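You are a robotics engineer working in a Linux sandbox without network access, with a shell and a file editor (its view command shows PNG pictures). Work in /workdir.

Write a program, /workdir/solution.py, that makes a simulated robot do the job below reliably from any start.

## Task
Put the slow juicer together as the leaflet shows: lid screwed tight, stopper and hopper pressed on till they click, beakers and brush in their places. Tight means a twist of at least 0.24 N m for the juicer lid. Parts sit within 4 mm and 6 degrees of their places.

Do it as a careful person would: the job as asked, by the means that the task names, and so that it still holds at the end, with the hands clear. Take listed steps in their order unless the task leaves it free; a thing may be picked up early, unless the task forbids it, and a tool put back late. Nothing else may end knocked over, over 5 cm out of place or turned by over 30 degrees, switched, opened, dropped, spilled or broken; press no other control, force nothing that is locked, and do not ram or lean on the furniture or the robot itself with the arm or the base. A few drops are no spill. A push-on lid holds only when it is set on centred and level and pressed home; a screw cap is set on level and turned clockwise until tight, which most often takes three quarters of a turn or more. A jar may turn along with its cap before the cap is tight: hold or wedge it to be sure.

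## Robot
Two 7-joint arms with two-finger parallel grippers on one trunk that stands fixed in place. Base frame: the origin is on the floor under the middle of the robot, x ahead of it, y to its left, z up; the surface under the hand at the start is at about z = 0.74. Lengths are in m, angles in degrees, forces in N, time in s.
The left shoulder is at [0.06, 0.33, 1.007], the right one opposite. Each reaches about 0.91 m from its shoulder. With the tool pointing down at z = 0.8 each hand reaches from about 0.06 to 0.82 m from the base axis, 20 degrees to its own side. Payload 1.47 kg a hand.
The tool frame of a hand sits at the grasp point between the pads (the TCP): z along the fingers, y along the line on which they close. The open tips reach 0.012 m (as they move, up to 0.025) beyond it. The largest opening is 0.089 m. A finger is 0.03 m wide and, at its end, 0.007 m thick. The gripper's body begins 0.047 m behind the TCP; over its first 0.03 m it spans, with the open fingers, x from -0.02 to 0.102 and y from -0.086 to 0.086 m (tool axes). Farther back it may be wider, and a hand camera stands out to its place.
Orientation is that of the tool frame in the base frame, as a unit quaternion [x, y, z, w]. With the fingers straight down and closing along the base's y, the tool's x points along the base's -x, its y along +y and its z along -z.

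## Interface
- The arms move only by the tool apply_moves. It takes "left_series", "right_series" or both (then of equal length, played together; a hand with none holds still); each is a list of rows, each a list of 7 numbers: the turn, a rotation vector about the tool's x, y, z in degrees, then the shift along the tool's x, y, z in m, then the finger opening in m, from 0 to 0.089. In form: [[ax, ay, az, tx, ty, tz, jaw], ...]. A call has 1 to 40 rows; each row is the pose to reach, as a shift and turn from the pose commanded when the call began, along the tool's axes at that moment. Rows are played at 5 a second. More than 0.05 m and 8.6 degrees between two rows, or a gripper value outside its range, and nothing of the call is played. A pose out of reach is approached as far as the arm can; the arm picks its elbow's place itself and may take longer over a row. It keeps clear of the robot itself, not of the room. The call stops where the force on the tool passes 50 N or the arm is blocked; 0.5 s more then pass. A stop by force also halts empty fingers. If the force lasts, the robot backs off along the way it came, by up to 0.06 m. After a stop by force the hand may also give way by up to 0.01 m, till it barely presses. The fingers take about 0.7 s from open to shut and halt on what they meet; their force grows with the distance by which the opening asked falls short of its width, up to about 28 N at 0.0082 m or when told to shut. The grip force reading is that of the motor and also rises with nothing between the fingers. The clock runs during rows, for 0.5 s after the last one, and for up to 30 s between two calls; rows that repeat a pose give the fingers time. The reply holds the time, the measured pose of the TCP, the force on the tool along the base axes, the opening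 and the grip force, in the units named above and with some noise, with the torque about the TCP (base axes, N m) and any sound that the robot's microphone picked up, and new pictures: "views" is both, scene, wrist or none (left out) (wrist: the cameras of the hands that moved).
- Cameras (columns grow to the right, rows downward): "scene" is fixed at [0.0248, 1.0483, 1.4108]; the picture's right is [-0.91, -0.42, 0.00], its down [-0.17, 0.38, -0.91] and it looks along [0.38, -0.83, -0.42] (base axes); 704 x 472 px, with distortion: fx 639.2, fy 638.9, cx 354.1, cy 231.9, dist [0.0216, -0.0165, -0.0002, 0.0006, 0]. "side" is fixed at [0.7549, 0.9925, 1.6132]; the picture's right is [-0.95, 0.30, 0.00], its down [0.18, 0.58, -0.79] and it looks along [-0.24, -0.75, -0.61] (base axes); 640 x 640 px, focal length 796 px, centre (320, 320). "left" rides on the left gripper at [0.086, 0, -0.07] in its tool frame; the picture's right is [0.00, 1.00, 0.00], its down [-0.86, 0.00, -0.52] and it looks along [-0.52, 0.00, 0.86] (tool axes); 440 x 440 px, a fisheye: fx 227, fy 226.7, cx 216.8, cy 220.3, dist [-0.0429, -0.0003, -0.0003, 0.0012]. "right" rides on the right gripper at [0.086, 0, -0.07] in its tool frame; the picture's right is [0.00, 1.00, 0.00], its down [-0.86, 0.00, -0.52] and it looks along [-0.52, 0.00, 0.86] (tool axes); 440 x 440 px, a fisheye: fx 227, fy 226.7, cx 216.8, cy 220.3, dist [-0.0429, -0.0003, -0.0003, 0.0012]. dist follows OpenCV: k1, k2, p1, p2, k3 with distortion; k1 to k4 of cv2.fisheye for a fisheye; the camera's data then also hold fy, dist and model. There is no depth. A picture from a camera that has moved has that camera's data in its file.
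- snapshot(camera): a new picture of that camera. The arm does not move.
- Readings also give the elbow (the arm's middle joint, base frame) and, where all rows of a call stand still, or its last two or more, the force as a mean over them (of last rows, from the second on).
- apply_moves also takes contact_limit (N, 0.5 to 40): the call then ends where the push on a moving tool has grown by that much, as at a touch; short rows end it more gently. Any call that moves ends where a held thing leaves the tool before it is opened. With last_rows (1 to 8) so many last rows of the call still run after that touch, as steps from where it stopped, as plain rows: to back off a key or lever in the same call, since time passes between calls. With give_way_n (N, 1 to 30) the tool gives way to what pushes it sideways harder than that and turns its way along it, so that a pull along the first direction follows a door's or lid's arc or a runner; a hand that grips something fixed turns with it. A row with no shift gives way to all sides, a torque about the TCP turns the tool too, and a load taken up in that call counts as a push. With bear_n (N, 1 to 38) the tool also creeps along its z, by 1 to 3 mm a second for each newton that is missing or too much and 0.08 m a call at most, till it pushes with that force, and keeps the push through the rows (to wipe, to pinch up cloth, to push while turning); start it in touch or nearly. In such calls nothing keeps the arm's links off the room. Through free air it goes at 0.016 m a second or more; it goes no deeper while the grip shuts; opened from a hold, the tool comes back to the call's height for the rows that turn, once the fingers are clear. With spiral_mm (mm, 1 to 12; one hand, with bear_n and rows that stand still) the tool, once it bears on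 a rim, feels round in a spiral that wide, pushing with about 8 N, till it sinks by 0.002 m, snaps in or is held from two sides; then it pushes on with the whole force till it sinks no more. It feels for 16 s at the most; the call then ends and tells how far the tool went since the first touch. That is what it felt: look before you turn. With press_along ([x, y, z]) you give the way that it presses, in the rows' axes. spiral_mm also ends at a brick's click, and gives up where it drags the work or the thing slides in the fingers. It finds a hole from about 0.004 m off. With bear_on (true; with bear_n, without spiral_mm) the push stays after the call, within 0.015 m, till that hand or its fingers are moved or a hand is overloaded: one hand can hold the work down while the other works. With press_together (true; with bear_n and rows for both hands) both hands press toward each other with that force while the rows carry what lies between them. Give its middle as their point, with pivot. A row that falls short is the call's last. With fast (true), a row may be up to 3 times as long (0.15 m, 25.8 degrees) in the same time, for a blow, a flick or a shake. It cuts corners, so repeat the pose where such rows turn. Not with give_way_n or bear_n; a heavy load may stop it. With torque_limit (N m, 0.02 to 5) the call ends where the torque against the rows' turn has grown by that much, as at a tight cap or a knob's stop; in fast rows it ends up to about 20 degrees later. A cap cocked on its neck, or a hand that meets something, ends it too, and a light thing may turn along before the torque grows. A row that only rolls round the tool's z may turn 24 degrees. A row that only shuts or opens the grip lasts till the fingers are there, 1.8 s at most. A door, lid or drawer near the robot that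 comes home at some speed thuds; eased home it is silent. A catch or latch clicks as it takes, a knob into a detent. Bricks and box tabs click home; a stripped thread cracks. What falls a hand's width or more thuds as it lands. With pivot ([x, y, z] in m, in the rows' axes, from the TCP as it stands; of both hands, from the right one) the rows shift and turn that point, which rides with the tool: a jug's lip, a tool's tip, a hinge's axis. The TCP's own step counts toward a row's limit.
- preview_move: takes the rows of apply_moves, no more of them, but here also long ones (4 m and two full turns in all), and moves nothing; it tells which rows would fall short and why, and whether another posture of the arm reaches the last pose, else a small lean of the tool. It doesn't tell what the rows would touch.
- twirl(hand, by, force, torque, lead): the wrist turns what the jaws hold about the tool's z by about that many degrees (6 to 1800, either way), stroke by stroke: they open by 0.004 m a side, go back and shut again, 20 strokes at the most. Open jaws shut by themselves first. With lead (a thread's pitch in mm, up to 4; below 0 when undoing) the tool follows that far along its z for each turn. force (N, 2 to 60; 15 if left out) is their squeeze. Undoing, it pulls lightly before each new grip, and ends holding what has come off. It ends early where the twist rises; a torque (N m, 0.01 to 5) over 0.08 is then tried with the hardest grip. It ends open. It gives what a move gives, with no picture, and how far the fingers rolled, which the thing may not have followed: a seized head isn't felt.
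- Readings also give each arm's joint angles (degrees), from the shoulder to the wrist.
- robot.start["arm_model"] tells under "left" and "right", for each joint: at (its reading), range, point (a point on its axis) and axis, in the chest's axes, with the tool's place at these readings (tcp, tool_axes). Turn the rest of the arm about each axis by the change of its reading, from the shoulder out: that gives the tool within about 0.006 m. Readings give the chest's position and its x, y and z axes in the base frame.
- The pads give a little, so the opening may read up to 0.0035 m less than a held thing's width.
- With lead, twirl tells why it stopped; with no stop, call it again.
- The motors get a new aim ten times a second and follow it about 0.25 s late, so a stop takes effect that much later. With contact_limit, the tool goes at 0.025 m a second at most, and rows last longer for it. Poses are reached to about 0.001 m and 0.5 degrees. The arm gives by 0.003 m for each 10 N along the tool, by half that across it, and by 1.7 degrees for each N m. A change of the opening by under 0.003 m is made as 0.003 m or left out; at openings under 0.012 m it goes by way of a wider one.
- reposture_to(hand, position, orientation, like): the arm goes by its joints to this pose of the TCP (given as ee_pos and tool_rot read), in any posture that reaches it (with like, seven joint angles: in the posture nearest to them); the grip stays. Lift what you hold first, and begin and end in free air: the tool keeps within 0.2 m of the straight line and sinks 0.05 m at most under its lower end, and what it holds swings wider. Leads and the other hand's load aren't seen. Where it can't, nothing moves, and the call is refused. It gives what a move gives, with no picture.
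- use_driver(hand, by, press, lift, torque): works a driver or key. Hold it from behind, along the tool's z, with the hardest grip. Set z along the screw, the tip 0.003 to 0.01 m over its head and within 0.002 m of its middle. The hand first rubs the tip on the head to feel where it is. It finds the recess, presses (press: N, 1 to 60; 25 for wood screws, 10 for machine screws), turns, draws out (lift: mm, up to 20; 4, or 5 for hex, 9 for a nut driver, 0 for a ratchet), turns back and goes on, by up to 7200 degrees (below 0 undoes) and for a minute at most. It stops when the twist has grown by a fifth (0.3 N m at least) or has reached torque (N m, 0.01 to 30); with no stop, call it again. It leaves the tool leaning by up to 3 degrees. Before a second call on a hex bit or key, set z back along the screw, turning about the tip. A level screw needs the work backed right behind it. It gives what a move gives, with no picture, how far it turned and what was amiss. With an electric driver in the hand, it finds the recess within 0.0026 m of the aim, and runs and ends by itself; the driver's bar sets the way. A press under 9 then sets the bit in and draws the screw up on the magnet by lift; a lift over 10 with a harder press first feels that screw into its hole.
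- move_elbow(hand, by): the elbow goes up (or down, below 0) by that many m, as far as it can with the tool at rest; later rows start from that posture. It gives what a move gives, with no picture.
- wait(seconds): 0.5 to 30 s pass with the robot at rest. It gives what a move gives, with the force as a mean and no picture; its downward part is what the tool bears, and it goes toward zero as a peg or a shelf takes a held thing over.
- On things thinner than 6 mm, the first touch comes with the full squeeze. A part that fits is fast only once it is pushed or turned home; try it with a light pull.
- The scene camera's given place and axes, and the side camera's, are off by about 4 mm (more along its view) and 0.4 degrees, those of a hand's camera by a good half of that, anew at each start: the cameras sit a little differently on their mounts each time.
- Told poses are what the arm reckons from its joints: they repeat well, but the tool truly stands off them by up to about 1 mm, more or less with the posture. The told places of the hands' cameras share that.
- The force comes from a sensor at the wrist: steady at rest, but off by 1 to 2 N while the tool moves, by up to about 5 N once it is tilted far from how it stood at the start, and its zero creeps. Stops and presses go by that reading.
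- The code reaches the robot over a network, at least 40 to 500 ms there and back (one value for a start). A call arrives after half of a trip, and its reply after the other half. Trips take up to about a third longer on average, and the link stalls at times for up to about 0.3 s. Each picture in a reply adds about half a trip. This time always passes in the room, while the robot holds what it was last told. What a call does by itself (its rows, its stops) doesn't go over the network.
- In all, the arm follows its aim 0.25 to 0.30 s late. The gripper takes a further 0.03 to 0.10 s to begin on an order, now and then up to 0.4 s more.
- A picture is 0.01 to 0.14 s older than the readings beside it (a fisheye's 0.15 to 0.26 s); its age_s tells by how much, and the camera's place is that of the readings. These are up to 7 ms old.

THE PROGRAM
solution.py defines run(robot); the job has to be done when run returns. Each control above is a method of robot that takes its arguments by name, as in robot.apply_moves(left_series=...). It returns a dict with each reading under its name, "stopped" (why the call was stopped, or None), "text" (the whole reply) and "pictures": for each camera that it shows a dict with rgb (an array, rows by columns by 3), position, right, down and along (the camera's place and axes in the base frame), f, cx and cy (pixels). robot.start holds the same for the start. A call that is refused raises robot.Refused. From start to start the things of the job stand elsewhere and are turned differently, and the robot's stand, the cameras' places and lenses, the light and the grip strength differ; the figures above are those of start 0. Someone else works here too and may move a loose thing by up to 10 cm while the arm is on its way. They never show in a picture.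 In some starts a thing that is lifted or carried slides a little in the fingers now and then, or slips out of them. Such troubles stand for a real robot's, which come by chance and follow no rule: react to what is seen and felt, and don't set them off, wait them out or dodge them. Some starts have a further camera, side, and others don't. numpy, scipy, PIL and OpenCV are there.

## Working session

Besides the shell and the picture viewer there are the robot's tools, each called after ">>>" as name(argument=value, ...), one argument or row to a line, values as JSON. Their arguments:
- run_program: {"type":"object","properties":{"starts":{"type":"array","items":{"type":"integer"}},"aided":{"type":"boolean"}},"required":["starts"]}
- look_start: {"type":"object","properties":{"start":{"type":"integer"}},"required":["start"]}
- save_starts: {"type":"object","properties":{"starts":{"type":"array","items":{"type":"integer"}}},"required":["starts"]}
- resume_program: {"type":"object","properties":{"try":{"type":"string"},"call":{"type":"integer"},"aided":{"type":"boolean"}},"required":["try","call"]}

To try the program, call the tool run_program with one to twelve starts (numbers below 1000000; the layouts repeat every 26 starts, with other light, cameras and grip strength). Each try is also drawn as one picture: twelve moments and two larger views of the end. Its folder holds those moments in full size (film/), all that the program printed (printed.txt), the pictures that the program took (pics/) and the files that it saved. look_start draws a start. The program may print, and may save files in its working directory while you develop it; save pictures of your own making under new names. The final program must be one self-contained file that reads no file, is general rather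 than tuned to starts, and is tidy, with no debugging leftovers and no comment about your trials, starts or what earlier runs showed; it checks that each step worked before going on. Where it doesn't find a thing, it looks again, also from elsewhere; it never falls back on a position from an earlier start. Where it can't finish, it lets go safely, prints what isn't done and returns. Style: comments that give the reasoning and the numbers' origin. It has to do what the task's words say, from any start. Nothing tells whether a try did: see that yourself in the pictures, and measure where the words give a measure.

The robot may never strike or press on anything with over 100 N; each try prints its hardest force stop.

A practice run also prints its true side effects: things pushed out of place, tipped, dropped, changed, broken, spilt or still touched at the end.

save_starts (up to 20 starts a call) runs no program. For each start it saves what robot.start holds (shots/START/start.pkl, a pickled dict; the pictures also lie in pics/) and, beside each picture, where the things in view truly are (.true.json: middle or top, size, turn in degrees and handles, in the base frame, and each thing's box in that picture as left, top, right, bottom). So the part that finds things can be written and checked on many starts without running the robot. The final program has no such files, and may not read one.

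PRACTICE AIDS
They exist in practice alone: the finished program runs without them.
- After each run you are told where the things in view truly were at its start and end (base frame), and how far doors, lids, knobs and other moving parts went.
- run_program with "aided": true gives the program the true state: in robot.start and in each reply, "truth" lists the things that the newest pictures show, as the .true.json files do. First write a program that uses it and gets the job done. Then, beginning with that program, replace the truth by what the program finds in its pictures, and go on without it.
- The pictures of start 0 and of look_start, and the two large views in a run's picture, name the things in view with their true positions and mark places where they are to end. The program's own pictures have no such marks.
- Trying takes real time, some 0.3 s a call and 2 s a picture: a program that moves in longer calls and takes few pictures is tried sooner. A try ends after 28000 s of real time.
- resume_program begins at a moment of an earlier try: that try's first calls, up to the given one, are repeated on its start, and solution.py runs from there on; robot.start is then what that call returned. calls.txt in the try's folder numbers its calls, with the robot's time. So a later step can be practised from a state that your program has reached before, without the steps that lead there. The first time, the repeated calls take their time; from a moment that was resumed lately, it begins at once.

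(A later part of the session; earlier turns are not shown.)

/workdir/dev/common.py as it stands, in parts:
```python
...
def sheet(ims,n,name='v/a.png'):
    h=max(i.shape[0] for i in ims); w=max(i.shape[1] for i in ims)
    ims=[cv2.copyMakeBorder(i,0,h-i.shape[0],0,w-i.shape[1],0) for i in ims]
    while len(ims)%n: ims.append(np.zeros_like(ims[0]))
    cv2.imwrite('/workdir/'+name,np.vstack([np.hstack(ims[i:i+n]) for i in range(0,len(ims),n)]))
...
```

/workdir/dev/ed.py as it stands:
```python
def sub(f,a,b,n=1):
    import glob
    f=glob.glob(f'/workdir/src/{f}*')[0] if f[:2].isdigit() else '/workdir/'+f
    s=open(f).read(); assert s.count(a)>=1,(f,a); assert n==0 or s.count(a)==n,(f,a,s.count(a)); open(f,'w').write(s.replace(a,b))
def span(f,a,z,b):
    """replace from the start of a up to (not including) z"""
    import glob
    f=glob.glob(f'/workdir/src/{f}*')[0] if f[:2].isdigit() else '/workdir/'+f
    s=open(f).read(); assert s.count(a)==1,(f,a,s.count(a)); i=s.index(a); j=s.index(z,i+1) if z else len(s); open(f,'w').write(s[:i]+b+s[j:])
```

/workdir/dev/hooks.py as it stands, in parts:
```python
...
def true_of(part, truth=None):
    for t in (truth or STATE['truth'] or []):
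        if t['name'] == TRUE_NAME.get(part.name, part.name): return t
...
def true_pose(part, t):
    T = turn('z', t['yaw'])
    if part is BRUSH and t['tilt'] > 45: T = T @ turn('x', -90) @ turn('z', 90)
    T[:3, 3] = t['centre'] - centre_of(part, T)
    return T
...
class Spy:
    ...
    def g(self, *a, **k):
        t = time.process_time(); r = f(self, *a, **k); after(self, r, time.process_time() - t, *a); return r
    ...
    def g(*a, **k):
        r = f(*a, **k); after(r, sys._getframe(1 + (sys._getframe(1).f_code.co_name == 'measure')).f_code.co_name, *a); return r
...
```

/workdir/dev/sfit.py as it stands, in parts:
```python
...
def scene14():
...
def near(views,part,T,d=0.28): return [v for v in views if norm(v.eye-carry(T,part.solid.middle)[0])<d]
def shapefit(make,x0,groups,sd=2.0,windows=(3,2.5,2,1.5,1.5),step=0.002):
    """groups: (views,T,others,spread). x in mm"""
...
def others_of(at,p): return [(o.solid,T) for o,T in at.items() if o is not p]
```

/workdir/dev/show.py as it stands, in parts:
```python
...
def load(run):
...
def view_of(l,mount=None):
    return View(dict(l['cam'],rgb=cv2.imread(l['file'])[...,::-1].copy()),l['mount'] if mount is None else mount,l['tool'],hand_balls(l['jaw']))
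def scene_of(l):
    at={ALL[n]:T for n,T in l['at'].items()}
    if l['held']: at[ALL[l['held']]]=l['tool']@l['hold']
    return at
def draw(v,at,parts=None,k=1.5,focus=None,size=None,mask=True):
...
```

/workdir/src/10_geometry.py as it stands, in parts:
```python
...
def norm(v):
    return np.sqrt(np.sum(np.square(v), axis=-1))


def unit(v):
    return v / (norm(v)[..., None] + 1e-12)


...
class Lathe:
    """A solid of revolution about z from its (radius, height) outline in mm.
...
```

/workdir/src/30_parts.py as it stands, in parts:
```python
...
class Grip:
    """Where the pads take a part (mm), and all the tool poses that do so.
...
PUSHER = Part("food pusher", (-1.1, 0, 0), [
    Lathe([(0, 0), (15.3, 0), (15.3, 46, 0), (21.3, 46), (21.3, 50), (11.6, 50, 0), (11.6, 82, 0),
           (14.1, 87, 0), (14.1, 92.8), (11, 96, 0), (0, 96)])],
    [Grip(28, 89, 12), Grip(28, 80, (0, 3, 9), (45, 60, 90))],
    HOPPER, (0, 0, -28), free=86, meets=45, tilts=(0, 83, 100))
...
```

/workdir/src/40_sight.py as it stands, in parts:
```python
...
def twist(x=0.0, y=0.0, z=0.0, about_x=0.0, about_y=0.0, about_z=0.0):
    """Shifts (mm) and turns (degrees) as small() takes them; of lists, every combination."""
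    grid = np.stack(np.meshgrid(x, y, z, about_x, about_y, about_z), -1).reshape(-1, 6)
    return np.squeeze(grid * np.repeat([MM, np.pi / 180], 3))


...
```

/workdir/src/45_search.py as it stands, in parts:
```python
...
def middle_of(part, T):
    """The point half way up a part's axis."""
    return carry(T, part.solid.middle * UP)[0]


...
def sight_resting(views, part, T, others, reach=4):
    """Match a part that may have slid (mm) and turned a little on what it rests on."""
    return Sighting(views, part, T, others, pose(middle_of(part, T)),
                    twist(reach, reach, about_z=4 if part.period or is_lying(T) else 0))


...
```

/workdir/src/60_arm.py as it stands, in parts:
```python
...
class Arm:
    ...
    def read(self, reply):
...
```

```bash
cd /workdir; cat src/10_geometry*; cat dev/stat.py dev/h1.py dev/moved.py; ls runs | tail -12; du -sh runs; df -h /workdir | tail -1
```

```text
import re
from collections import Counter, namedtuple
from copy import copy
from functools import cache
from itertools import product

import cv2
import numpy as np
from scipy.sparse.csgraph import dijkstra
from scipy.spatial import KDTree
from scipy.spatial.transform import Rotation

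TABLE = 0.74                      # height of the table top, as the task gives it
UP = np.array([0.0, 0.0, 1.0])
MM = 0.001


# ---------------------------------------------------------------------------
# Poses: 4 x 4 matrices in metres; angles are degrees unless a name says not
# ---------------------------------------------------------------------------

def pose(p=(0.0, 0.0, 0.0), R=None):
    T = np.eye(4)
    T[:3, 3] = p
    if R is not None:
        T[:3, :3] = R
    return T


def shift(x=0.0, y=0.0, z=0.0):
    return pose((x, y, z))


def turn(axis, angle):
    """A turn about the x, y or z axis."""
    i, j = {"x": (1, 2), "y": (2, 0), "z": (0, 1)}[axis]
    c, s = np.cos(np.radians(angle)), np.sin(np.radians(angle))
    T = np.eye(4)
    T[i, i], T[i, j], T[j, i], T[j, j] = c, -s, s, c
    return T


def small(v):
    """The pose of a shift v[:3] and a rotation vector v[3:] (radians), or a stack of them."""
    if v.ndim == 1:
        return pose(v[:3], cv2.Rodrigues(v[3:])[0])
    T = np.tile(np.eye(4), (len(v), 1, 1))
    T[:, :3, :3], T[:, :3, 3] = Rotation.from_rotvec(v[:, 3:]).as_matrix(), v[:, :3]
    return T


def inverse(T):
    return np.linalg.inv(T)


def carry(T, points):
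    """Points moved by a pose, or by each of a stack of poses."""
    return points @ np.swapaxes(T[..., :3, :3], -1, -2) + T[..., None, :3, 3]


def norm(v):
    return np.sqrt(np.sum(np.square(v), axis=-1))


def unit(v):
    return v / (norm(v)[..., None] + 1e-12)


def wrap(angle, period=360.0):
    return (angle + period / 2) % period - period / 2


def yaw_of(T):
    return np.degrees(np.arctan2(T[1, 0] - T[0, 1], T[0, 0] + T[1, 1]))


def tilt_of(T):
    return np.degrees(np.arccos(np.clip(T[2, 2], -1, 1)))


def standing(x, y, yaw=0.0):
    return shift(x, y, TABLE) @ turn("z", yaw)


def between(A, B, share):
    """The pose so far along the straight way from A to B."""
    spin = Rotation.from_matrix(A[:3, :3].T @ B[:3, :3]).as_rotvec()
    return pose(A[:3, 3] + share * (B[:3, 3] - A[:3, 3]),
                A[:3, :3] @ cv2.Rodrigues(spin * share)[0])


def apart(A, B):
    """Distance and angle between two poses."""
    cosine = (np.trace(A[:3, :3].T @ B[:3, :3]) - 1) / 2
    return norm(A[:3, 3] - B[:3, 3]), np.degrees(np.arccos(np.clip(cosine, -1, 1)))


# ---------------------------------------------------------------------------
# Solids. One description serves for the edges that a camera should see, for
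# what hides them, and for the clearance of the hands.
# ---------------------------------------------------------------------------

class Lathe:
    """A solid of revolution about z from its (radius, height) outline in mm.

    A corner with a third number, 0, is rounded or inside: it shows only as an outline.
    """
    CELL, PAD = 0.4 * MM, 0.012

    def __init__(self, outline, at=(0, 0)):
        self.corners = np.array([c[:2] for c in outline]) * MM
        self.sharp = np.array([len(c) == 2 and c[0] > 0 for c in outline])
        self.walls = np.roll(self.corners, -1, 0) - self.corners
        self.at = np.array([at[0], at[1], 0.0]) * MM
        self.low = np.array([-self.PAD, self.corners[:, 1].min() - self.PAD])
        self.high = self.corners.max(0) + self.PAD
        cols, rows = np.ceil((self.high - self.low) / self.CELL).astype(int) + 2
        drawn = self.corners.copy()
        drawn[drawn[:, 0] == 0, 0] = -2 * self.PAD     # the axis is no surface
        inside = np.zeros((rows, cols), np.uint8)
        cv2.fillPoly(inside, [np.round((drawn - self.low) / self.CELL).astype(np.int32)], 1)
        out, deep = (cv2.distanceTransform(m, cv2.DIST_L2, cv2.DIST_MASK_PRECISE)
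                     for m in (1 - inside, inside))
        self.table = (out - np.maximum(deep - 1, 0)) * self.CELL

    def distance(self, P):
        r = np.hypot(P[..., 0] - self.at[0], P[..., 1] - self.at[1])
        rc, zc = np.minimum(r, self.high[0]), np.clip(P[..., 2], self.low[1], self.high[1])
        near = self.table[((zc - self.low[1]) / self.CELL + 0.5).astype(int),
                          ((rc - self.low[0]) / self.CELL + 0.5).astype(int)]
        beyond = np.hypot(r - rc, P[..., 2] - zc)
        return np.where(beyond > 0, np.sqrt(near ** 2 + beyond * (beyond + 2 * self.PAD)), near)

    def ring(self, r, z, step):
        a = np.linspace(0, 2 * np.pi, max(12, int(2 * np.pi * r / step)), endpoint=False)
        c, s = np.cos(a), np.sin(a)
        return np.c_[r * c, r * s, np.full_like(a, z)] + self.at, np.c_[-s, c, 0 * a]

    def edges(self, eye, step):
        """Points and directions of the sharp rims and of the outline seen from eye."""
        def faces(wall, P):
            normals = unit((P - self.at) * [1, 1, 0]) * wall[1] - UP * wall[0]
            return np.sum(normals * (eye - P), 1) > 0

        found, (x, y, height) = [], eye - self.at
        for (r, z), sharp, before, wall in zip(self.corners, self.sharp,
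                                               np.roll(self.walls, 1, 0), self.walls):
            if sharp or r > 0 and before[0] * wall[1] > before[1] * wall[0]:
                P, D = self.ring(r, z, step)
                shown = sharp | (faces(before, P) != faces(wall, P))
                found.append((P[shown], D[shown]))
            count = round(1.5 * norm(wall) / step)
            if wall[1] <= 0 or not count:                   # outer walls run upward
                continue
            cosine = (r + (height - z) * wall[0] / wall[1]) / (np.hypot(x, y) + 1e-9)
            for side in (1, -1) if abs(cosine) < 1 else ():
                a = np.arctan2(y, x) + side * np.arccos(cosine)
                out = np.array([np.cos(a), np.sin(a), 0])
                line, share = out * wall[0] + UP * wall[1], (np.arange(count)[:, None] + 0.5) / count
                found.append((self.at + out * r + UP * z + share * line, np.tile(unit(line), (count, 1))))
        return found

    def skin(self, step):
        rings = []
        for a, b in zip(self.corners, np.roll(self.corners, -1, 0)):
            if a[0] > 0 or b[0] > 0:
                count = int(np.ceil(norm(b - a) / step))
                rings += [self.ring(*(a + (b - a) * k / count), step)[0] for k in range(count)]
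        return np.vstack(rings)


class Block:
    """A box from its x, y and z ranges in mm."""

    def __init__(self, x, y, z, yaw=0, sharp=True):
        low, high = np.array([x, y, z], float).T * MM
        self.half, self.sharp = (high - low) / 2, sharp
        self.T = turn("z", yaw) @ pose((low + high) / 2)

    def distance(self, P):
        d = np.abs((P - self.T[:3, 3]) @ self.T[:3, :3]) - self.half
        deepest = np.maximum(np.maximum(d[..., 0], d[..., 1]), d[..., 2])
        return norm(np.maximum(d, 0)) + np.minimum(deepest, 0)

    def edges(self, eye, step):
        found = []
        for k in range(3 if self.sharp else 0):
            count = int(2 * self.half[k] / step)
            for a, b in ((1, 1), (1, -1), (-1, 1), (-1, -1)) if count else ():
                P = np.tile(np.roll([0.0, a, b], k), (count, 1))
                P[:, k] = (2 * np.arange(count) + 2) / (count + 1) - 1
                found.append((carry(self.T, P * self.half), np.tile(self.T[:3, k], (count, 1))))
        return found

    def skin(self, step):
        axes = [np.linspace(-1, 1, int(np.ceil(2 * h / step)) + 1) for h in self.half]
        P = np.stack(np.meshgrid(*axes), -1).reshape(-1, 3)
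        return carry(self.T, P[np.abs(P).max(1) == 1] * self.half)


class Coil:
    """A round bead wound counter-clockwise about z between two (radius, height) in mm."""

    def __init__(self, first, last, turns, bead):
        self.first, self.rise = np.array(first) * MM, np.subtract(last, first) * MM
        self.turns, self.bead = turns, bead * MM

    def core(self, share):
        r, z = (self.first[k] + share * self.rise[k] for k in (0, 1))
        a = 2 * np.pi * self.turns * share
        return np.stack([r * np.cos(a), r * np.sin(a), z], -1)

    def distance(self, P):
        part_turn = np.arctan2(P[..., 1], P[..., 0]) / (2 * np.pi) % 1
        winding = np.round((P[..., 2] - self.first[1]) / self.rise[1] * self.turns - part_turn)
        winding = np.clip(winding, 0, np.floor(self.turns - part_turn))
        return norm(P - self.core((winding + part_turn) / self.turns)) - self.bead

    def along(self, step):
        length = np.pi * self.turns * (2 * self.first[0] + self.rise[0])
        P = self.core(np.linspace(0, 1, int(length / step)))
        return P, unit(np.gradient(P, axis=0))

    def edges(self, eye, step):
        P, D = self.along(step)
        across = self.bead * unit(np.cross(D, eye - P))
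        return [(P + across, D), (P - across, D)]

    def skin(self, step):
        P = self.along(step)[0]
        return P + self.bead * unit(P * [1, 1, 0])


class Solid:
    """A union of lathes, blocks and coils."""

    def __init__(self, *pieces):
        self.pieces = pieces
        self.points = self.skin(0.012)
        self.middle = (self.points.min(0) + self.points.max(0)) / 2
        self.size = norm(self.points - self.middle).max()
        self.height = self.points[:, 2].max()

    def distance(self, P):
        """Signed distance of points in the solid's own frame; below 0 inside."""
        return np.minimum.reduce([piece.distance(P) for piece in self.pieces])

    def skin(self, step):
        """Points all over the surface, about one step apart."""
        P = np.vstack([piece.skin(step) for piece in self.pieces])
        P = P[np.argsort(-norm(P - P.mean(0)))]          # keep the outermost of each cell
        return P[np.unique(np.round(P / (0.7 * step)), axis=0, return_index=True)[1]]

    def hides(self, P, eye):
        """Whether the solid lies between each point and the eye (rays stepped by distance)."""
        way, length = unit(eye - P), norm(eye - P)
        nearest = np.sum((self.middle - P) * way, -1)
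        gone = np.maximum(1.2 * MM, nearest - self.size)
        length = np.minimum(length, nearest + self.size)
        hidden = np.zeros(len(P), bool)
        live = np.flatnonzero(norm(P + nearest[:, None] * way - self.middle) < self.size)
        while len(live := live[gone[live] < length[live]]):
            ahead = gone[live, None] + np.arange(6) * 1.2 * MM
            d = self.distance(P[live, None] + ahead[..., None] * way[live, None])
            hidden[live] = d.min(1) < -0.3 * MM
            gone[live] = ahead[:, -1] + np.maximum(d[:, -1], 1.2 * MM)
            live = live[~hidden[live]]
        return hidden

    def edges(self, eye, step):
        """Points and directions of the edges that show from eye, in the solid's frame."""
        found = [edge for piece in self.pieces for edge in piece.edges(eye, step)]
        P, D = (np.vstack(part) for part in zip(*found))
        shown = (self.distance(P) > -0.5 * MM) & ~self.hides(P, eye)
        return P[shown], D[shown]

    def lowest(self, T):
        return carry(T, self.points)[..., 2].min(-1)

    def resting(self, tilt):
        """The pose in which the solid rests on the table at this tilt, its middle over the origin."""
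        T = turn("y", tilt) @ shift(z=-self.middle[2])
        return shift(z=TABLE - carry(T, self.skin(3 * MM))[:, 2].min()) @ T
# stat.py RUN... : score and error statistics of the fits in the print-outs
import sys,re,glob,numpy as np
from collections import defaultdict
R=defaultdict(list)
for run in sys.argv[1:]:
  for f in glob.glob(f'/workdir/runs/{int(run):03d}_start*/printed.txt'):
    for line in open(f):
        m=re.match(r'  (\w+) ([a-z ]+) s=([-\d.]+) (n)=(\d+).* tilt=([\d.]+) \| err=\[([^]]*)\] tyaw=\S+ ttilt=(\d+)',line)
        if m and m[1]!='search': R[m[2],m[1]].append((float(m[3]),0,int(m[5]),np.linalg.norm(np.array(m[7].split(),float)),abs(float(m[6])-float(m[8]))))
for part in sorted({k[0] for k in R}):
    out=[]
    for k in sorted(R):
        if k[0]==part:
            a=np.array(R[k]); g=a[a[:,3]<6]; b=a[a[:,3]>=6]
            out.append(f"{k[1][:8]} {len(g)}:"+(f" s {g[:,0].min():.2f}-{np.median(g[:,0]):.2f} e {np.median(g[:,3]):.1f}-{g[:,3].max():.1f}" if len(g) else '')+(f" BAD {len(b)}: s<={b[:,0].max():.2f}" if len(b) else ''))
    print(part,'|',' | '.join(out).replace('0.','.'))
# h1.py RUN.START.. : first in-hand look after each lift: nominal error, near and far fits
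exec(open('/workdir/dev/show.py').read())
class A: pass
rows=[]; S=[]
class Sp(Sighting):
    def __init__(s,*a): super().__init__(*a); S.append(s)
Sighting=Sp
for run in sys.argv[1:]:
    L=load(run)
    for i,l in enumerate(L):
        if l['held'] and not L[i-1]['held'] and l['file']:
            p=ALL[l['held']]; t=true_of(p,l['truth'])
            if not t: continue
            w=World(); w.at={ALL[n]:T for n,T in l['at'].items()}; a=A(); a.held=p; a.grip=p.grips[l.get('grip') or 0]; a.T=l['tool']; a.hold=l['hold']; T0=a.T@a.hold
            S.clear(); Scout(w,[a],None).see_held(a,view_of(l)); e=lambda T:f"{(centre_of(p,T)-t['centre'])*1e3}{tilt_of(T):.0f}".replace('[ ','[').replace('  ',' ')
            rows.append((p.name,f"{run}:{i} t{t['tilt']} nom{e(T0)} near {S[0].score:.2f}{e(S[0].T)} far {S[2].score:.2f}"+(e(S[2].T)+' FAR' if S[2].score>S[0].score else '')))
for n in sorted({r[0] for r in rows}):
    print(n)
    for r in rows:
        if r[0]==n: print('  ',r[1].replace('  ',' '))
# moved.py RUN START : changes of true poses between looks, for parts not held
import sys,glob,pickle,numpy as np
d=glob.glob(f'/workdir/runs/{int(sys.argv[1]):03d}_start{sys.argv[2]}')[0]; L=pickle.load(open(d+'/log.pkl','rb'))
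last={}
for i,l in enumerate(L):
    for t in l['truth'] or []:
        n=t['name']
        if n in('bee guard','feeder flower'): continue
        if n in last:
            j,u,h=last[n]; dd=np.linalg.norm(np.subtract(t['centre'],u['centre']))
            if (dd>0.004 or abs((t['yaw']-u['yaw']+180)%360-180)>8) and not any(m['held']==n for m in L[j:i+1]):
                print(f"looks {j}(#{L[j]['n']})->{i}(#{l['n']}) {n} {u['centre']} {u['yaw']} -> {t['centre']} {t['yaw']} tilt {t['tilt']} d={dd*1e3:.0f}")
        last[n]=(i,t,l['held'])
016_start0
017_start0
018_start1
018_start2
018_start3
018_start4
019_start1
019_start2
020_start3
020_start4
020_start5
020_start6
415M	runs
/dev/vda        252G  2.0G   80G   3% /
```

```bash
cd /workdir; export OMP_NUM_THREADS=1; cat dev/show.py dev/zoom.py dev/ed.py; cat dev/sfit.py dev/s2.py; python - <<'E'
import pickle,glob
for d in sorted(glob.glob('/workdir/runs/0[12][90]_start*')):
    try: L=pickle.load(open(d+'/log.pkl','rb'))
    except: continue
    print(d,[(i,l['n']) for i,l in enumerate(L) if l['held']=='food pusher'])
E
```

```text
# show.py run i j k ... : wrist pictures (index into the run's log) with the believed edges drawn
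import sys,glob; sys.path.insert(0,'/workdir/dev')
from common import truth,start,sheet,loadpics
for f in sorted(glob.glob('/workdir/src/*.py'))+['/workdir/dev/hooks.py']: exec(compile(open(f).read(),f,'exec'))
import json
def load(run):
    run,_,st=str(run).partition('.')
    d=glob.glob(f'/workdir/runs/{int(run):03d}_start{st or "*"}')[0]; L=pickle.load(open(d+'/log.pkl','rb'))
    fs=[f for f in sorted(glob.glob(d+'/pics/*.png')) if f.endswith(('left.png','right.png'))]
    pos=[np.array(json.load(open(f[:-4]+'.json'))['position']) for f in fs]; i=0
    for l in L:
        while i<len(fs) and norm(pos[i]-l['cam']['position'])>2e-4: i+=1
        l['file']=fs[i] if i<len(fs) else None; i+=1
    return L
def view_of(l,mount=None):
    return View(dict(l['cam'],rgb=cv2.imread(l['file'])[...,::-1].copy()),l['mount'] if mount is None else mount,l['tool'],hand_balls(l['jaw']))
def scene_of(l):
    at={ALL[n]:T for n,T in l['at'].items()}
    if l['held']: at[ALL[l['held']]]=l['tool']@l['hold']
    return at
def draw(v,at,parts=None,k=1.5,focus=None,size=None,mask=True):
    size=size or int(440*k); c=np.array([220,220.])
    if focus is not None:
        a=v.project(carry(at[focus],focus.solid.points)); c=(a.min(0)+a.max(0))/2; k=size/((a.max(0)-a.min(0)).max()+24)
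    M=np.array([[-k,0,size/2+k*c[0]],[0,-k,size/2+k*c[1]]])
    im=cv2.warpAffine(v.picture['rgb'][...,::-1],M,(size,size),flags=cv2.INTER_CUBIC); im=(255*(im/255.)**0.75).astype(np.uint8)
    if mask: cv2.drawContours(im,cv2.findContours(np.uint8(cv2.warpAffine(v.usable,M,(size,size))>.5),cv2.RETR_LIST,cv2.CHAIN_APPROX_NONE)[0],-1,(255,0,255))
    for p in (at if parts is None else parts):
        P,D=v.edges(p.solid,at[p],[(o.solid,T) for o,T in at.items() if o is not p])
        if len(P):
            for q in v.project(carry(at[p],P))@M[:,:2].T+M[:,2]: cv2.circle(im,(int(round(q[0]*8)),int(round(q[1]*8))),6,(0,255,255),-1,cv2.LINE_AA,3)
    return im
if __name__=='__main__' and sys.argv[0].endswith('show.py'):
    L=load(sys.argv[1]); ims=[]
    for i in map(int,sys.argv[2:]):
        l=L[i]; im=draw(view_of(l),scene_of(l),k=1.4); cv2.putText(im,f"{i%len(L)} #{l['n']}",(4,16),0,0.6,(0,255,0)); ims.append(im)
    sheet(ims,min(3,len(ims)))
# zoom.py PART run:i ... : the part with its true outline
exec(open('/workdir/dev/show.py').read())
p=[q for n,q in ALL.items() if sys.argv[1] in n][0]; ims=[]
for a in sys.argv[2:]:
    run,i=a.split(':'); L=load(run)
    for k in ([k for k,l in enumerate(L) if l['held']==p.name] if i=='held' else [int(i)]):
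        l=L[k]; at=scene_of(l); t=true_of(p,l['truth'])
        if t and t['tilt']<3: at[p]=true_pose(p,t)
        im=draw(view_of(l),at,[p],focus=p,size=330); cv2.putText(im,f"{run}:{k} #{l['n']} tilt {t and t['tilt']}",(4,16),0,0.5,(0,255,0)); ims.append(im)
sheet(ims,min(4,len(ims)))
def sub(f,a,b,n=1):
    import glob
    f=glob.glob(f'/workdir/src/{f}*')[0] if f[:2].isdigit() else '/workdir/'+f
    s=open(f).read(); assert s.count(a)>=1,(f,a); assert n==0 or s.count(a)==n,(f,a,s.count(a)); open(f,'w').write(s.replace(a,b))
def span(f,a,z,b):
    """replace from the start of a up to (not including) z"""
    import glob
    f=glob.glob(f'/workdir/src/{f}*')[0] if f[:2].isdigit() else '/workdir/'+f
    s=open(f).read(); assert s.count(a)==1,(f,a,s.count(a)); i=s.index(a); j=s.index(z,i+1) if z else len(s); open(f,'w').write(s[:i]+b+s[j:])
exec(open('/workdir/dev/show.py').read())
def old_views(run='006'):
    out=[]
    for p in loadpics(run):
        side=p['name'].split('_')[1]; p.setdefault('fy',p['f'])
        Rc=np.c_[p['right'],p['down'],p['along']]; Rt=Rc@np.array([[0,1,0],[-.856,0,-.516],[-.516,0,.856]])
        v=View(p,np.zeros(6),pose(p['position']-Rt@CAMERA_AT,Rt),hand_balls(OPEN)); v.side=side; v.name=p['name']; out.append(v)
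    return out
def scene14():
    views=old_views(); tr=truth(14); at={}
    for p in ALL.values():
        at[p]=T=true_pose(p,true_of(p,tr))
        if p is not BRUSH: T[2,3]=TABLE
    try: mounts=pickle.load(open('/workdir/v/m14.pkl','rb'))
    except Exception:
        mounts={s:calibrate([v for v in views if v.side==s],np.zeros(6),[(p.solid,T) for p,T in at.items()]) for s in ('left','right') if any(v.side==s for v in views)}; pickle.dump(mounts,open('/workdir/v/m14.pkl','wb'))
    for v in views: v.remount(mounts[v.side])
    return views,at
def near(views,part,T,d=0.28): return [v for v in views if norm(v.eye-carry(T,part.solid.middle)[0])<d]
def shapefit(make,x0,groups,sd=2.0,windows=(3,2.5,2,1.5,1.5),step=0.002):
    """groups: (views,T,others,spread). x in mm"""
    x0=np.array(x0,float); n=len(x0); x=np.zeros(n+6*len(groups)); spread=np.concatenate([np.broadcast_to(sd,n)]+[g[3] for g in groups])
    raw=lambda S,eye:[np.vstack(a) for a in zip(*[e for pc in S for e in pc.edges(eye,step)])]
    for w in windows:
        pcs=make(*(x0+x[:n])); S=Solid(*pcs); dp=[make(*(x0+x[:n]+1e-3*np.eye(n)[k])) for k in range(n)]
        H=np.diag(1/(spread+1e-9)**2); b=H@x; tot=[0,0,0]
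        for gi,(views,T0,others,_) in enumerate(groups):
            sl=slice(n+6*gi,n+6*gi+6); T=T0@small(x[sl])
            for v in views:
                eye=carry(inverse(T),v.eye)[0]; P,D=raw(pcs,eye)
                k=(S.distance(P)>-0.0005)&~S.hides(P,eye); k[k]=v.shows(carry(T,P[k]),others)
                if k.sum()<5: continue
                px,nr,wt=v.match(P[k],D[k],T,w); f=lambda P,T:np.sum((v.project(carry(T,P[k]))-px)*nr,1)
                r=f(P,T); J=np.zeros((len(r),len(x)))
                for j in range(n):
                    Q=raw(dp[j],eye)[0]
                    if len(Q)==len(P): J[:,j]=(f(Q,T)-r)/1e-3
                for j in range(6): J[:,sl.start+j]=(f(P,T0@small(x[sl]+1e-6*np.eye(6)[j]))-r)/1e-6
                wt=wt/(1+(r/(0.4*w))**2); H+=J.T@(J*wt[:,None]); b+=J.T@(wt*r); tot=np.add(tot,[wt@r**2,wt.sum(),len(r)])
        x-=np.linalg.solve(H,b)
    print('x',(x0+x[:n]).round(2).tolist()); print('sd',np.sqrt(np.diag(np.linalg.inv(H)))[:n].round(2).tolist(),'rms %.2f w %.2f'%(np.sqrt(tot[0]/tot[1]),tot[1]/tot[2]))
    return Solid(*make(*(x0+x[:n]))),[g[1]@small(x[n+6*i:n+6*i+6]) for i,g in enumerate(groups)]
def others_of(at,p): return [(o.solid,T) for o,T in at.items() if o is not p]
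exec(open('/workdir/dev/sfit.py').read()); exec(open('/workdir/dev/mounts.py').read())
views,at=scene14()
def groups_for(p,runs,d=0.25,spin=0):
    G=[(near(views,p,at[p],d),sight_resting(near(views,p,at[p],d),p,at[p],others_of(at,p),1).T,others_of(at,p),twist(1,1,about_z=spin))]
    for run in runs:
        B={}
        for l in load(run):
            t=true_of(p,l['truth'])
            if t and l['file'] and l['held']!=p.name and t['tilt']<1 and norm(l['cam']['position']-t['centre'])<d: B.setdefault(tuple(t['centre']),[]).append((l,t))
        for b in B.values():
            l,t=b[0]; G.append(([view_of(l,TM.get((run,l['side']))) for l,_ in b[:5]],true_pose(p,t),others_of(scene_of(l),p),twist(.6,.6,.4,about_z=spin)))
    return G
/workdir/runs/010_start0 []
/workdir/runs/019_start1 [(56, 320)]
/workdir/runs/019_start2 [(61, 348)]
/workdir/runs/020_start3 [(61, 328), (62, 331), (63, 336), (64, 342), (65, 347), (71, 378), (72, 383)]
/workdir/runs/020_start4 [(55, 312)]
/workdir/runs/020_start5 [(49, 286), (50, 289), (51, 294), (52, 300), (53, 305), (54, 311), (56, 323), (57, 326), (58, 331), (59, 337), (60, 342), (61, 348), (63, 360), (64, 363), (65, 368), (66, 374), (67, 379), (68, 385), (70, 400), (71, 403), (72, 408), (73, 414), (74, 419), (75, 425), (77, 439)]
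/workdir/runs/020_start6 [(55, 300)]
```

```bash
cd /workdir; export OMP_NUM_THREADS=1; python dev/zoom.py pusher 19.1:56 19.2:61 20.3:61 20.4:55 20.5:49 20.5:51 20.6:55 20.3:63
```

```text
(no output)
```

View /workdir/v/a.png

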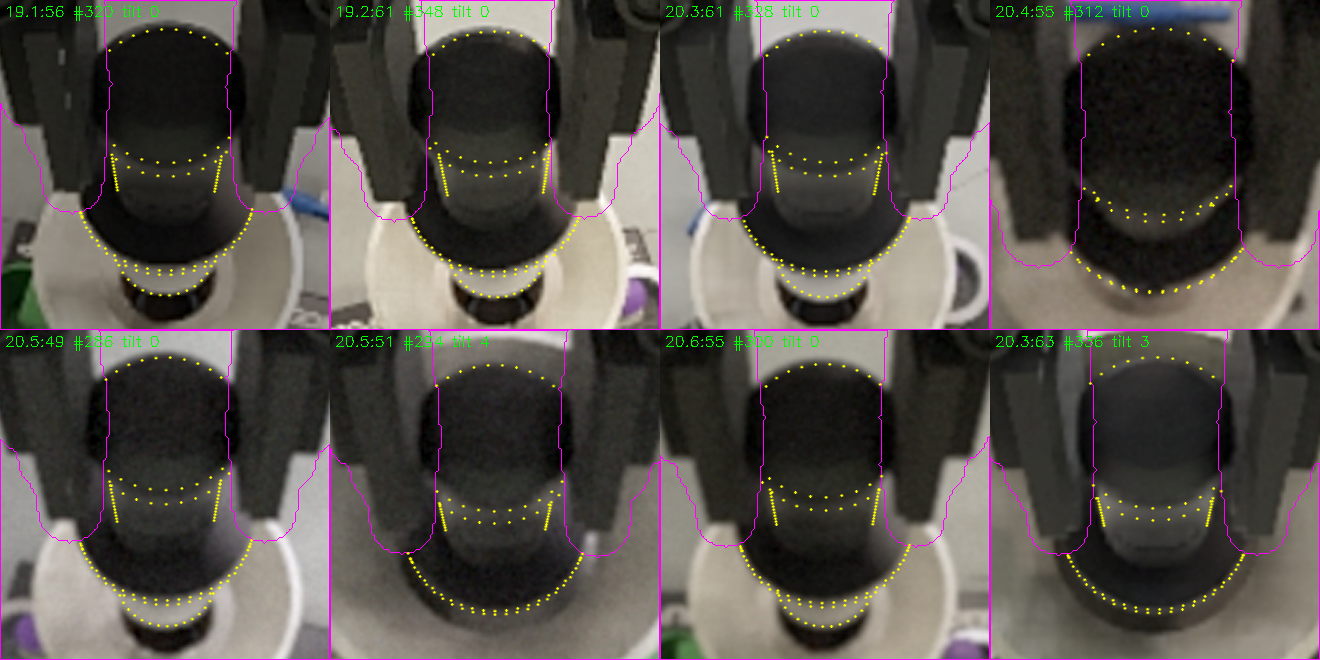

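```bash
cd /workdir; export OMP_NUM_THREADS=1; cat > dev/s3.py <<'E'
exec(open('/workdir/dev/sfit.py').read())
views,at=scene14()
def groups_for(p,runs,d=0.25,spin=0,held=True):
    G=[(near(views,p,at[p],d),sight_resting(near(views,p,at[p],d),p,at[p],others_of(at,p),1).T,others_of(at,p),twist(1,1,about_z=spin))]
    for run in runs:
        B={}
        for l in load(run):
            t=true_of(p,l['truth'])
            if t and l['file'] and (held or l['held']!=p.name) and t['tilt']<1 and norm(l['cam']['position']-t['centre'])<d and l['mount'].any(): B.setdefault(tuple(t['centre']),[]).append((l,t))
        for b in list(B.values())[:4]:
            l,t=b[0]; G.append(([view_of(l) for l,_ in b[:5]],true_pose(p,t),others_of(scene_of(l),p),twist(.6,.6,.4,about_z=spin)))
    return G
def gallery(p,S,G,Ts,n=12,d=0.2):
    ims=[]; p.solid=S
    c=sorted([(norm(v.eye-T[:3,3]),i,j) for i,(g,T) in enumerate(zip(G,Ts)) for j,v in enumerate(g[0])])
    c=[x for x in c if x[0]<d]; c=c[::max(1,len(c)//n)][:n]
    for _,i,j in c: ims.append(draw(G[i][0][j],{p:Ts[i]},[p],focus=p,size=330,mask=False))
    sheet(ims,4)
RUNS=['19.1','19.2','20.3','20.4','20.5','20.6']
E
cat > /tmp/a.py <<'E'
exec(open('/workdir/dev/s3.py').read())
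G=groups_for(PUSHER,RUNS); print([len(g[0]) for g in G])
mk=lambda a,b,c,d,e,f,g,h,i:[Lathe([(0, 0), (a, 0), (a, b, 0), (c, b), (c, d), (e, d, 0), (e, 82, 0),(f, 87, 0), (f, g), (h, i, 0), (0, i)])]
S,Ts=shapefit(mk,[15.3,46,21.3,50,11.6,14.1,92.8,11,96],G,sd=3)
gallery(PUSHER,S,G,Ts,12,0.26)
E
python /tmp/a.py
```

```text
[15, 5, 1, 5, 4, 1, 5, 5, 1, 1, 5, 2, 1, 4, 5, 3, 1, 1, 1, 3, 1, 5]
x [15.42, 49.55, 21.42, 49.57, 11.9, 14.25, 92.96, 10.74, 96.02]
sd [0.03, 0.08, 0.02, 0.08, 0.03, 0.02, 0.06, 0.39, 0.23] rms 0.43 w 0.48
```

View /workdir/v/a.png

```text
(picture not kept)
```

```bash
cd /workdir; export OMP_NUM_THREADS=1; python - <<'E'
exec(open('dev/ed.py').read())
sub('dev/s3.py',"and l['mount'].any(): B","and l['mount'].any() and unit(np.subtract(t['centre'],l['cam']['position']))@l['cam']['along']>0.75: B")
sub('dev/s3.py',"for j,v in enumerate(g[0])])","for j,v in enumerate(g[0]) if unit(middle_of(p,T)-v.eye)@v.T[:3,2]>0.75])")
E
cat > /tmp/a.py <<'E'
exec(open('/workdir/dev/s3.py').read())
G=groups_for(PUSHER,RUNS); print([len(g[0]) for g in G])
mk=lambda a,c,d,e,f,g,h,i:[Lathe([(0, 0), (a, 0), (a, d-3, 0), (c-1.5,d-3,0),(c, d), (e, d+1, 0), (e, 82, 0),(f, 87, 0), (f, g,0), (h, i, 0), (0, i)])]
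S,Ts=shapefit(mk,[15.3,21.3,50,11.6,14.1,92.8,11,96],G,sd=3)
gallery(PUSHER,S,G,Ts,12,0.26)
E
python /tmp/a.py
```

```text
[15, 5, 1, 1, 2, 1, 1, 4, 1, 1, 1, 1, 1, 1, 1, 1, 1, 1, 2, 1, 1]
x [15.42, 21.52, 49.09, 11.88, 14.13, 93.15, 10.6, 96.24]
sd [0.04, 0.03, 0.09, 0.03, 0.03, 0.12, 0.44, 0.24] rms 0.46 w 0.55
```

View /workdir/v/a.png

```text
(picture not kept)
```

```bash
cd /workdir; export OMP_NUM_THREADS=1; python - <<'E'
exec(open('dev/ed.py').read())
span('30',"    Lathe([(0, 0), (15.3, 0)","    [Grip(28, 89","""    Lathe([(0, 0), (15.4, 0), (15.4, 47.5, 0), (21.5, 49.4), (11.9, 50.5, 0), (11.9, 82, 0),
           (14.1, 87, 0), (14.1, 93.1, 0), (10.7, 96, 0), (0, 96)])],
""")
E
python dev/h1.py 19.1 19.2 20.3 20.4 20.5 20.6
```

```text
auger
   19.1:40 t1 nom[-1.5 -0.2 0.4]0 near 0.55[-2.1 0.5 -0.8]1 far 0.64[-1.4 0.6 -1.6]2 FAR
   19.1:42 t0 nom[-0.9 -0.1 0.1]0 near 0.54[-1.9 -0. 0.3]0 far 0.48
   19.2:34 t29 nom[-14.6 -5.1 0.2]1 near 0.07[-14.3 -5.3 0.1]1 far 0.18[-11.4 -0.2 -4. ]9 FAR
   19.2:46 t2 nom[0.3 0.3 -2.5]0 near 0.63[0.1 0.1 -1.9]1 far 0.60
   20.3:46 t0 nom[-0.4 -0.3 -0.3]0 near 0.63[-0.3 0.3 -0.4]1 far 0.59
   20.4:41 t0 nom[2.1 -1.3 0.2]0 near 0.57[1.6 -1.7 0.5]1 far 0.53
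   20.5:34 t0 nom[0.8 0.6 -0.3]0 near 0.55[0. 0.1 -0.4]0 far 0.49
   20.6:39 t0 nom[-0.1 0.2 0.5]0 near 0.49[0.3 0.7 0.3]1 far 0.41
cleaning brush
   19.1:60 t1 nom[-0.6 -1. 2.1]0 near 0.65[-1.7 1.1 1.4]1 far 0.69[0.1 1.3 -0.1]1 FAR
   19.2:65 t1 nom[0.3 -0.6 1.7]0 near 0.74[-0.8 2.2 1.3]1 far 0.70
   20.3:76 t0 nom[0.5 -0.8 -0.6]0 near 0.72[-0.7 -0.2 -0.4]1 far 0.73[-1.7 -0.4 3.1]0 FAR
   20.4:59 t0 nom[0. 0.5 0.8]0 near 0.48[-1.1 0.6 0.8]1 far 0.45
   20.5:81 t1 nom[1. 0.3 -0.2]0 near 0.54[-0.3 1.2 -0.6]0 far 0.51
   20.6:59 t0 nom[-0.3 0.2 0.8]0 near 0.68[-0.1 2.1 0.6]1 far 0.68
foam sieve
   19.1:16 t0 nom[-0.5 -0.7 -3.2]0 near 0.75[0.5 -1.6 -1.1]2 far 0.70
   19.2:16 t0 nom[-0.2 -0.6 0.4]0 near 0.87[-0.6 -0.8 0.5]0 far 0.82
   20.3:16 t0 nom[-0.1 0. 0.3]0 near 0.85[-0.5 0.2 0.7]0 far 0.79
   20.4:16 t1 nom[-0.5 0.7 -0.6]0 near 0.83[0.3 0.7 -1.3]0 far 0.77
   20.5:16 t0 nom[0.1 1.9 -0.5]0 near 0.79[-0.8 1.1 0. ]1 far 0.74
   20.6:20 t1 nom[1.5 1.4 -0.4]0 near 0.72[1.3 0.5 -0.1]0 far 0.69
food pusher
   19.1:56 t0 nom[-1.3 0.1 -0.3]0 near 0.60[-1. -0.2 -0. ]1 far 0.53
   19.2:61 t0 nom[-1.1 -0.5 -0.1]0 near 0.72[-0.5 -0.9 0.1]1 far 0.63
   20.3:61 t0 nom[-0.2 -0.9 -0.3]0 near 0.59[0. -1. -0.1]1 far 0.54
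   20.3:71 t3 nom[1.6 3. 0.7]0 near 0.79[0.2 -0.6 0.4]3 far 0.73
   20.4:55 t0 nom[-0.8 -0.5 -0.3]0 near 0.61[-0.9 -0.6 -0.5]0 far 0.45
   20.5:49 t0 nom[-0.3 -0.2 0.5]0 near 0.63[-0.1 -0.5 0.5]1 far 0.55
   20.5:56 t0 nom[-0.5 0.3 0.1]0 near 0.64[-0.1 0.3 0.3]1 far 0.55
   20.5:63 t0 nom[-0.1 -0.3 -0.6]0 near 0.63[0. 0.3 -0.3]1 far 0.56
   20.5:70 t0 nom[-0.9 1.6 0.1]0 near 0.63[-0.6 1.1 0.1]1 far 0.53
   20.5:77 t1 nom[0.1 0.3 -0.6]0 near 0.64[0.5 -0.2 -0.1]0 far 0.60
   20.6:55 t0 nom[-0.7 0.2 0.2]0 near 0.65[-0.3 -0.7 0.2]1 far 0.57
juice beaker
   19.1:9 t0 nom[-0.1 0.1 -0.1]0 near 0.83[-0.6 0.6 1.4]1 far 0.78
   19.2:9 t0 nom[0. 0. 0.4]0 near 0.86[0. 1. 1.3]0 far 0.82
   20.3:9 t0 nom[-0.3 -1.2 0.1]0 near 0.84[0.3 -0.3 0.7]0 far 0.78
   20.4:9 t0 nom[1.2 0.2 0.8]0 near 0.80[1. -0.5 0.7]1 far 0.74
   20.5:9 t0 nom[0.5 1.2 0.1]0 near 0.93[-0.2 0. 1.5]0 far 0.89
   20.6:9 t0 nom[-0.1 0.1 0. ]0 near 0.84[-0.9 0.7 1.5]0 far 0.79
juicer hopper
   19.1:51 t2 nom[1.6 -1.6 0.6]0 near 0.67[1. -0.9 -0.4]2 far 0.61
   19.2:56 t2 nom[0.2 -2.8 0.2]0 near 0.72[-1. -2. -0.1]1 far 0.70
   20.3:56 t2 nom[-0.6 -3.4 -0.2]0 near 0.72[-1.5 -3.2 -0.6]1 far 0.68
   20.4:50 t2 nom[0.2 -2.5 -0.1]0 near 0.73[-0.3 -3.1 1.1]1 far 0.68
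   20.5:44 t2 nom[0.4 -0.6 0.7]0 near 0.69[-0.5 -1.3 0.8]1 far 0.66
   20.6:50 t1 nom[1.9 -1.2 0.8]0 near 0.71[0.9 -0.6 0.3]1 far 0.70
juicer lid
   19.1:45 t0 nom[-0.3 1.1 -0.5]0 near 0.64[-1. 1.2 0.9]3 far 0.62
   19.2:49 t0 nom[-0.1 0.7 -0.2]0 near 0.78[-0.5 -0.5 -0.6]0 far 0.73
   20.3:49 t0 nom[-0.4 -0.3 -0.4]0 near 0.71[-0.4 -0. 0.3]3 far 0.61
   20.4:44 t0 nom[-0.3 0.5 -0.4]0 near 0.68[0.7 0.9 -0.6]1 far 0.63
   20.5:37 t0 nom[0.9 0.2 -0.6]0 near 0.73[0.8 0.9 -0.8]1 far 0.68
   20.6:43 t0 nom[0.2 -0.3 -0.3]0 near 0.62[-0.2 -0.6 -0.3]1 far 0.56
juicing bowl
   19.1:20 t0 nom[-0.6 -1.2 0.3]0 near 0.63[-0.4 -0.3 0.3]0 far 0.59
   19.2:20 t0 nom[0.1 0. 0.4]0 near 0.68[-0.6 0.7 0.6]0 far 0.63
   20.3:20 t0 nom[-0.4 0.8 0. ]0 near 0.67[-0.8 -0.5 0.5]0 far 0.62
   20.4:20 t1 nom[0.6 1.9 0.7]0 near 0.57[1.2 -0.3 0.8]0 far 0.52
   20.5:20 t1 nom[1. 0.2 0.7]0 near 0.62[-0.8 -0.3 1.4]0 far 0.57
   20.6:24 t0 nom[-0.5 -1.2 0.1]0 near 0.63[0.6 0.4 0.3]0 far 0.58
pulp beaker
   19.1:12 t0 nom[0.5 0.1 0.1]0 near 0.75[-0.1 -0.2 0.8]1 far 0.72
   19.2:12 t0 nom[0.1 0.6 -0.3]0 near 0.89[-0.3 -0.6 -0. ]0 far 0.85
   20.3:12 t0 nom[-0.2 0.4 -0.2]0 near 0.87[0.2 0.1 0.5]0 far 0.81
   20.4:12 t0 nom[1.2 1.2 0.1]0 near 0.79[1.4 -0.7 0.9]1 far 0.76
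   20.5:12 t0 nom[-0.1 -0.1 -1. ]0 near 0.82[0.1 0.3 0.7]0 far 0.78
   20.6:12 t0 nom[-0.2 -1.2 0.2]0 near 0.69[-0.8 -1.2 0.4]1 far 0.64
spout stopper
   19.1:24 t0 nom[0.6 0.5 -0.6]0 near 0.51[-0.3 0.7 -0.3]0 far 0.52[-0.4 0.1 0.4]0 FAR
   19.2:24 t0 nom[0.4 0.3 -0.5]0 near 0.47[-0. -0. -0.2]0 far 0.44
   20.3:29 t3 nom[0.7 1.4 1.2]0 near 0.74[1.4 1. 0.7]1 far 0.73
   20.4:29 t0 nom[-0.4 1.1 0. ]0 near 0.64[0.7 1. 0.4]0 far 0.50
   20.5:24 t0 nom[-0.2 -0.8 0.1]0 near 0.49[0.1 -0.8 -0.1]0 far 0.43
   20.6:28 t0 nom[1. -0.8 -0.6]0 near 0.77[1.1 -1.2 -0.2]1 far 0.70
strainer cone
   19.1:32 t0 nom[-0.7 0.4 -0.6]0 near 0.68[-0.2 -0.2 0.2]0 far 0.63
   19.2:31 t0 nom[-0.3 -0.3 0.3]0 near 0.76[-0.3 0.2 0.2]0 far 0.71
   20.3:43 t0 nom[-0.3 -0.7 0.1]0 near 0.75[0.5 -0.6 0.3]0 far 0.71
   20.4:36 t0 nom[0.1 1. 0.2]0 near 0.70[-0.5 1.3 0.3]1 far 0.65
   20.4:38 t0 nom[1. 1. 0.4]0 near 0.74[0.3 -0.1 0.3]0 far 0.70
   20.5:31 t0 nom[-0.2 0.4 -0.4]0 near 0.77[0.1 0.4 -0.1]0 far 0.72
   20.6:36 t0 nom[-0.8 -0.3 0.1]0 near 0.70[-0.9 -0.2 0.6]1 far 0.65
wiper frame
   19.1:29 t0 nom[-0.7 -0.9 -0.3]0 near 0.78[-0.4 1. -0.3]0 far 0.74
   19.2:28 t0 nom[1.3 0.3 -0.9]0 near 0.80[0.1 -0.3 -0.6]0 far 0.77
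   20.3:39 t0 nom[1.5 -1.3 -0.2]0 near 0.77[1.2 -0.3 0.2]0 far 0.72
   20.4:33 t0 nom[0.4 1.1 -0.8]0 near 0.78[-0.8 0.8 -0.3]0 far 0.74
   20.5:28 t0 nom[-0.8 0.1 -1.4]0 near 0.81[0.4 -0.3 0.7]0 far 0.77
   20.6:33 t0 nom[-0.6 0.5 -0.6]0 near 0.80[-0.7 0.1 0.2]0 far 0.75
```

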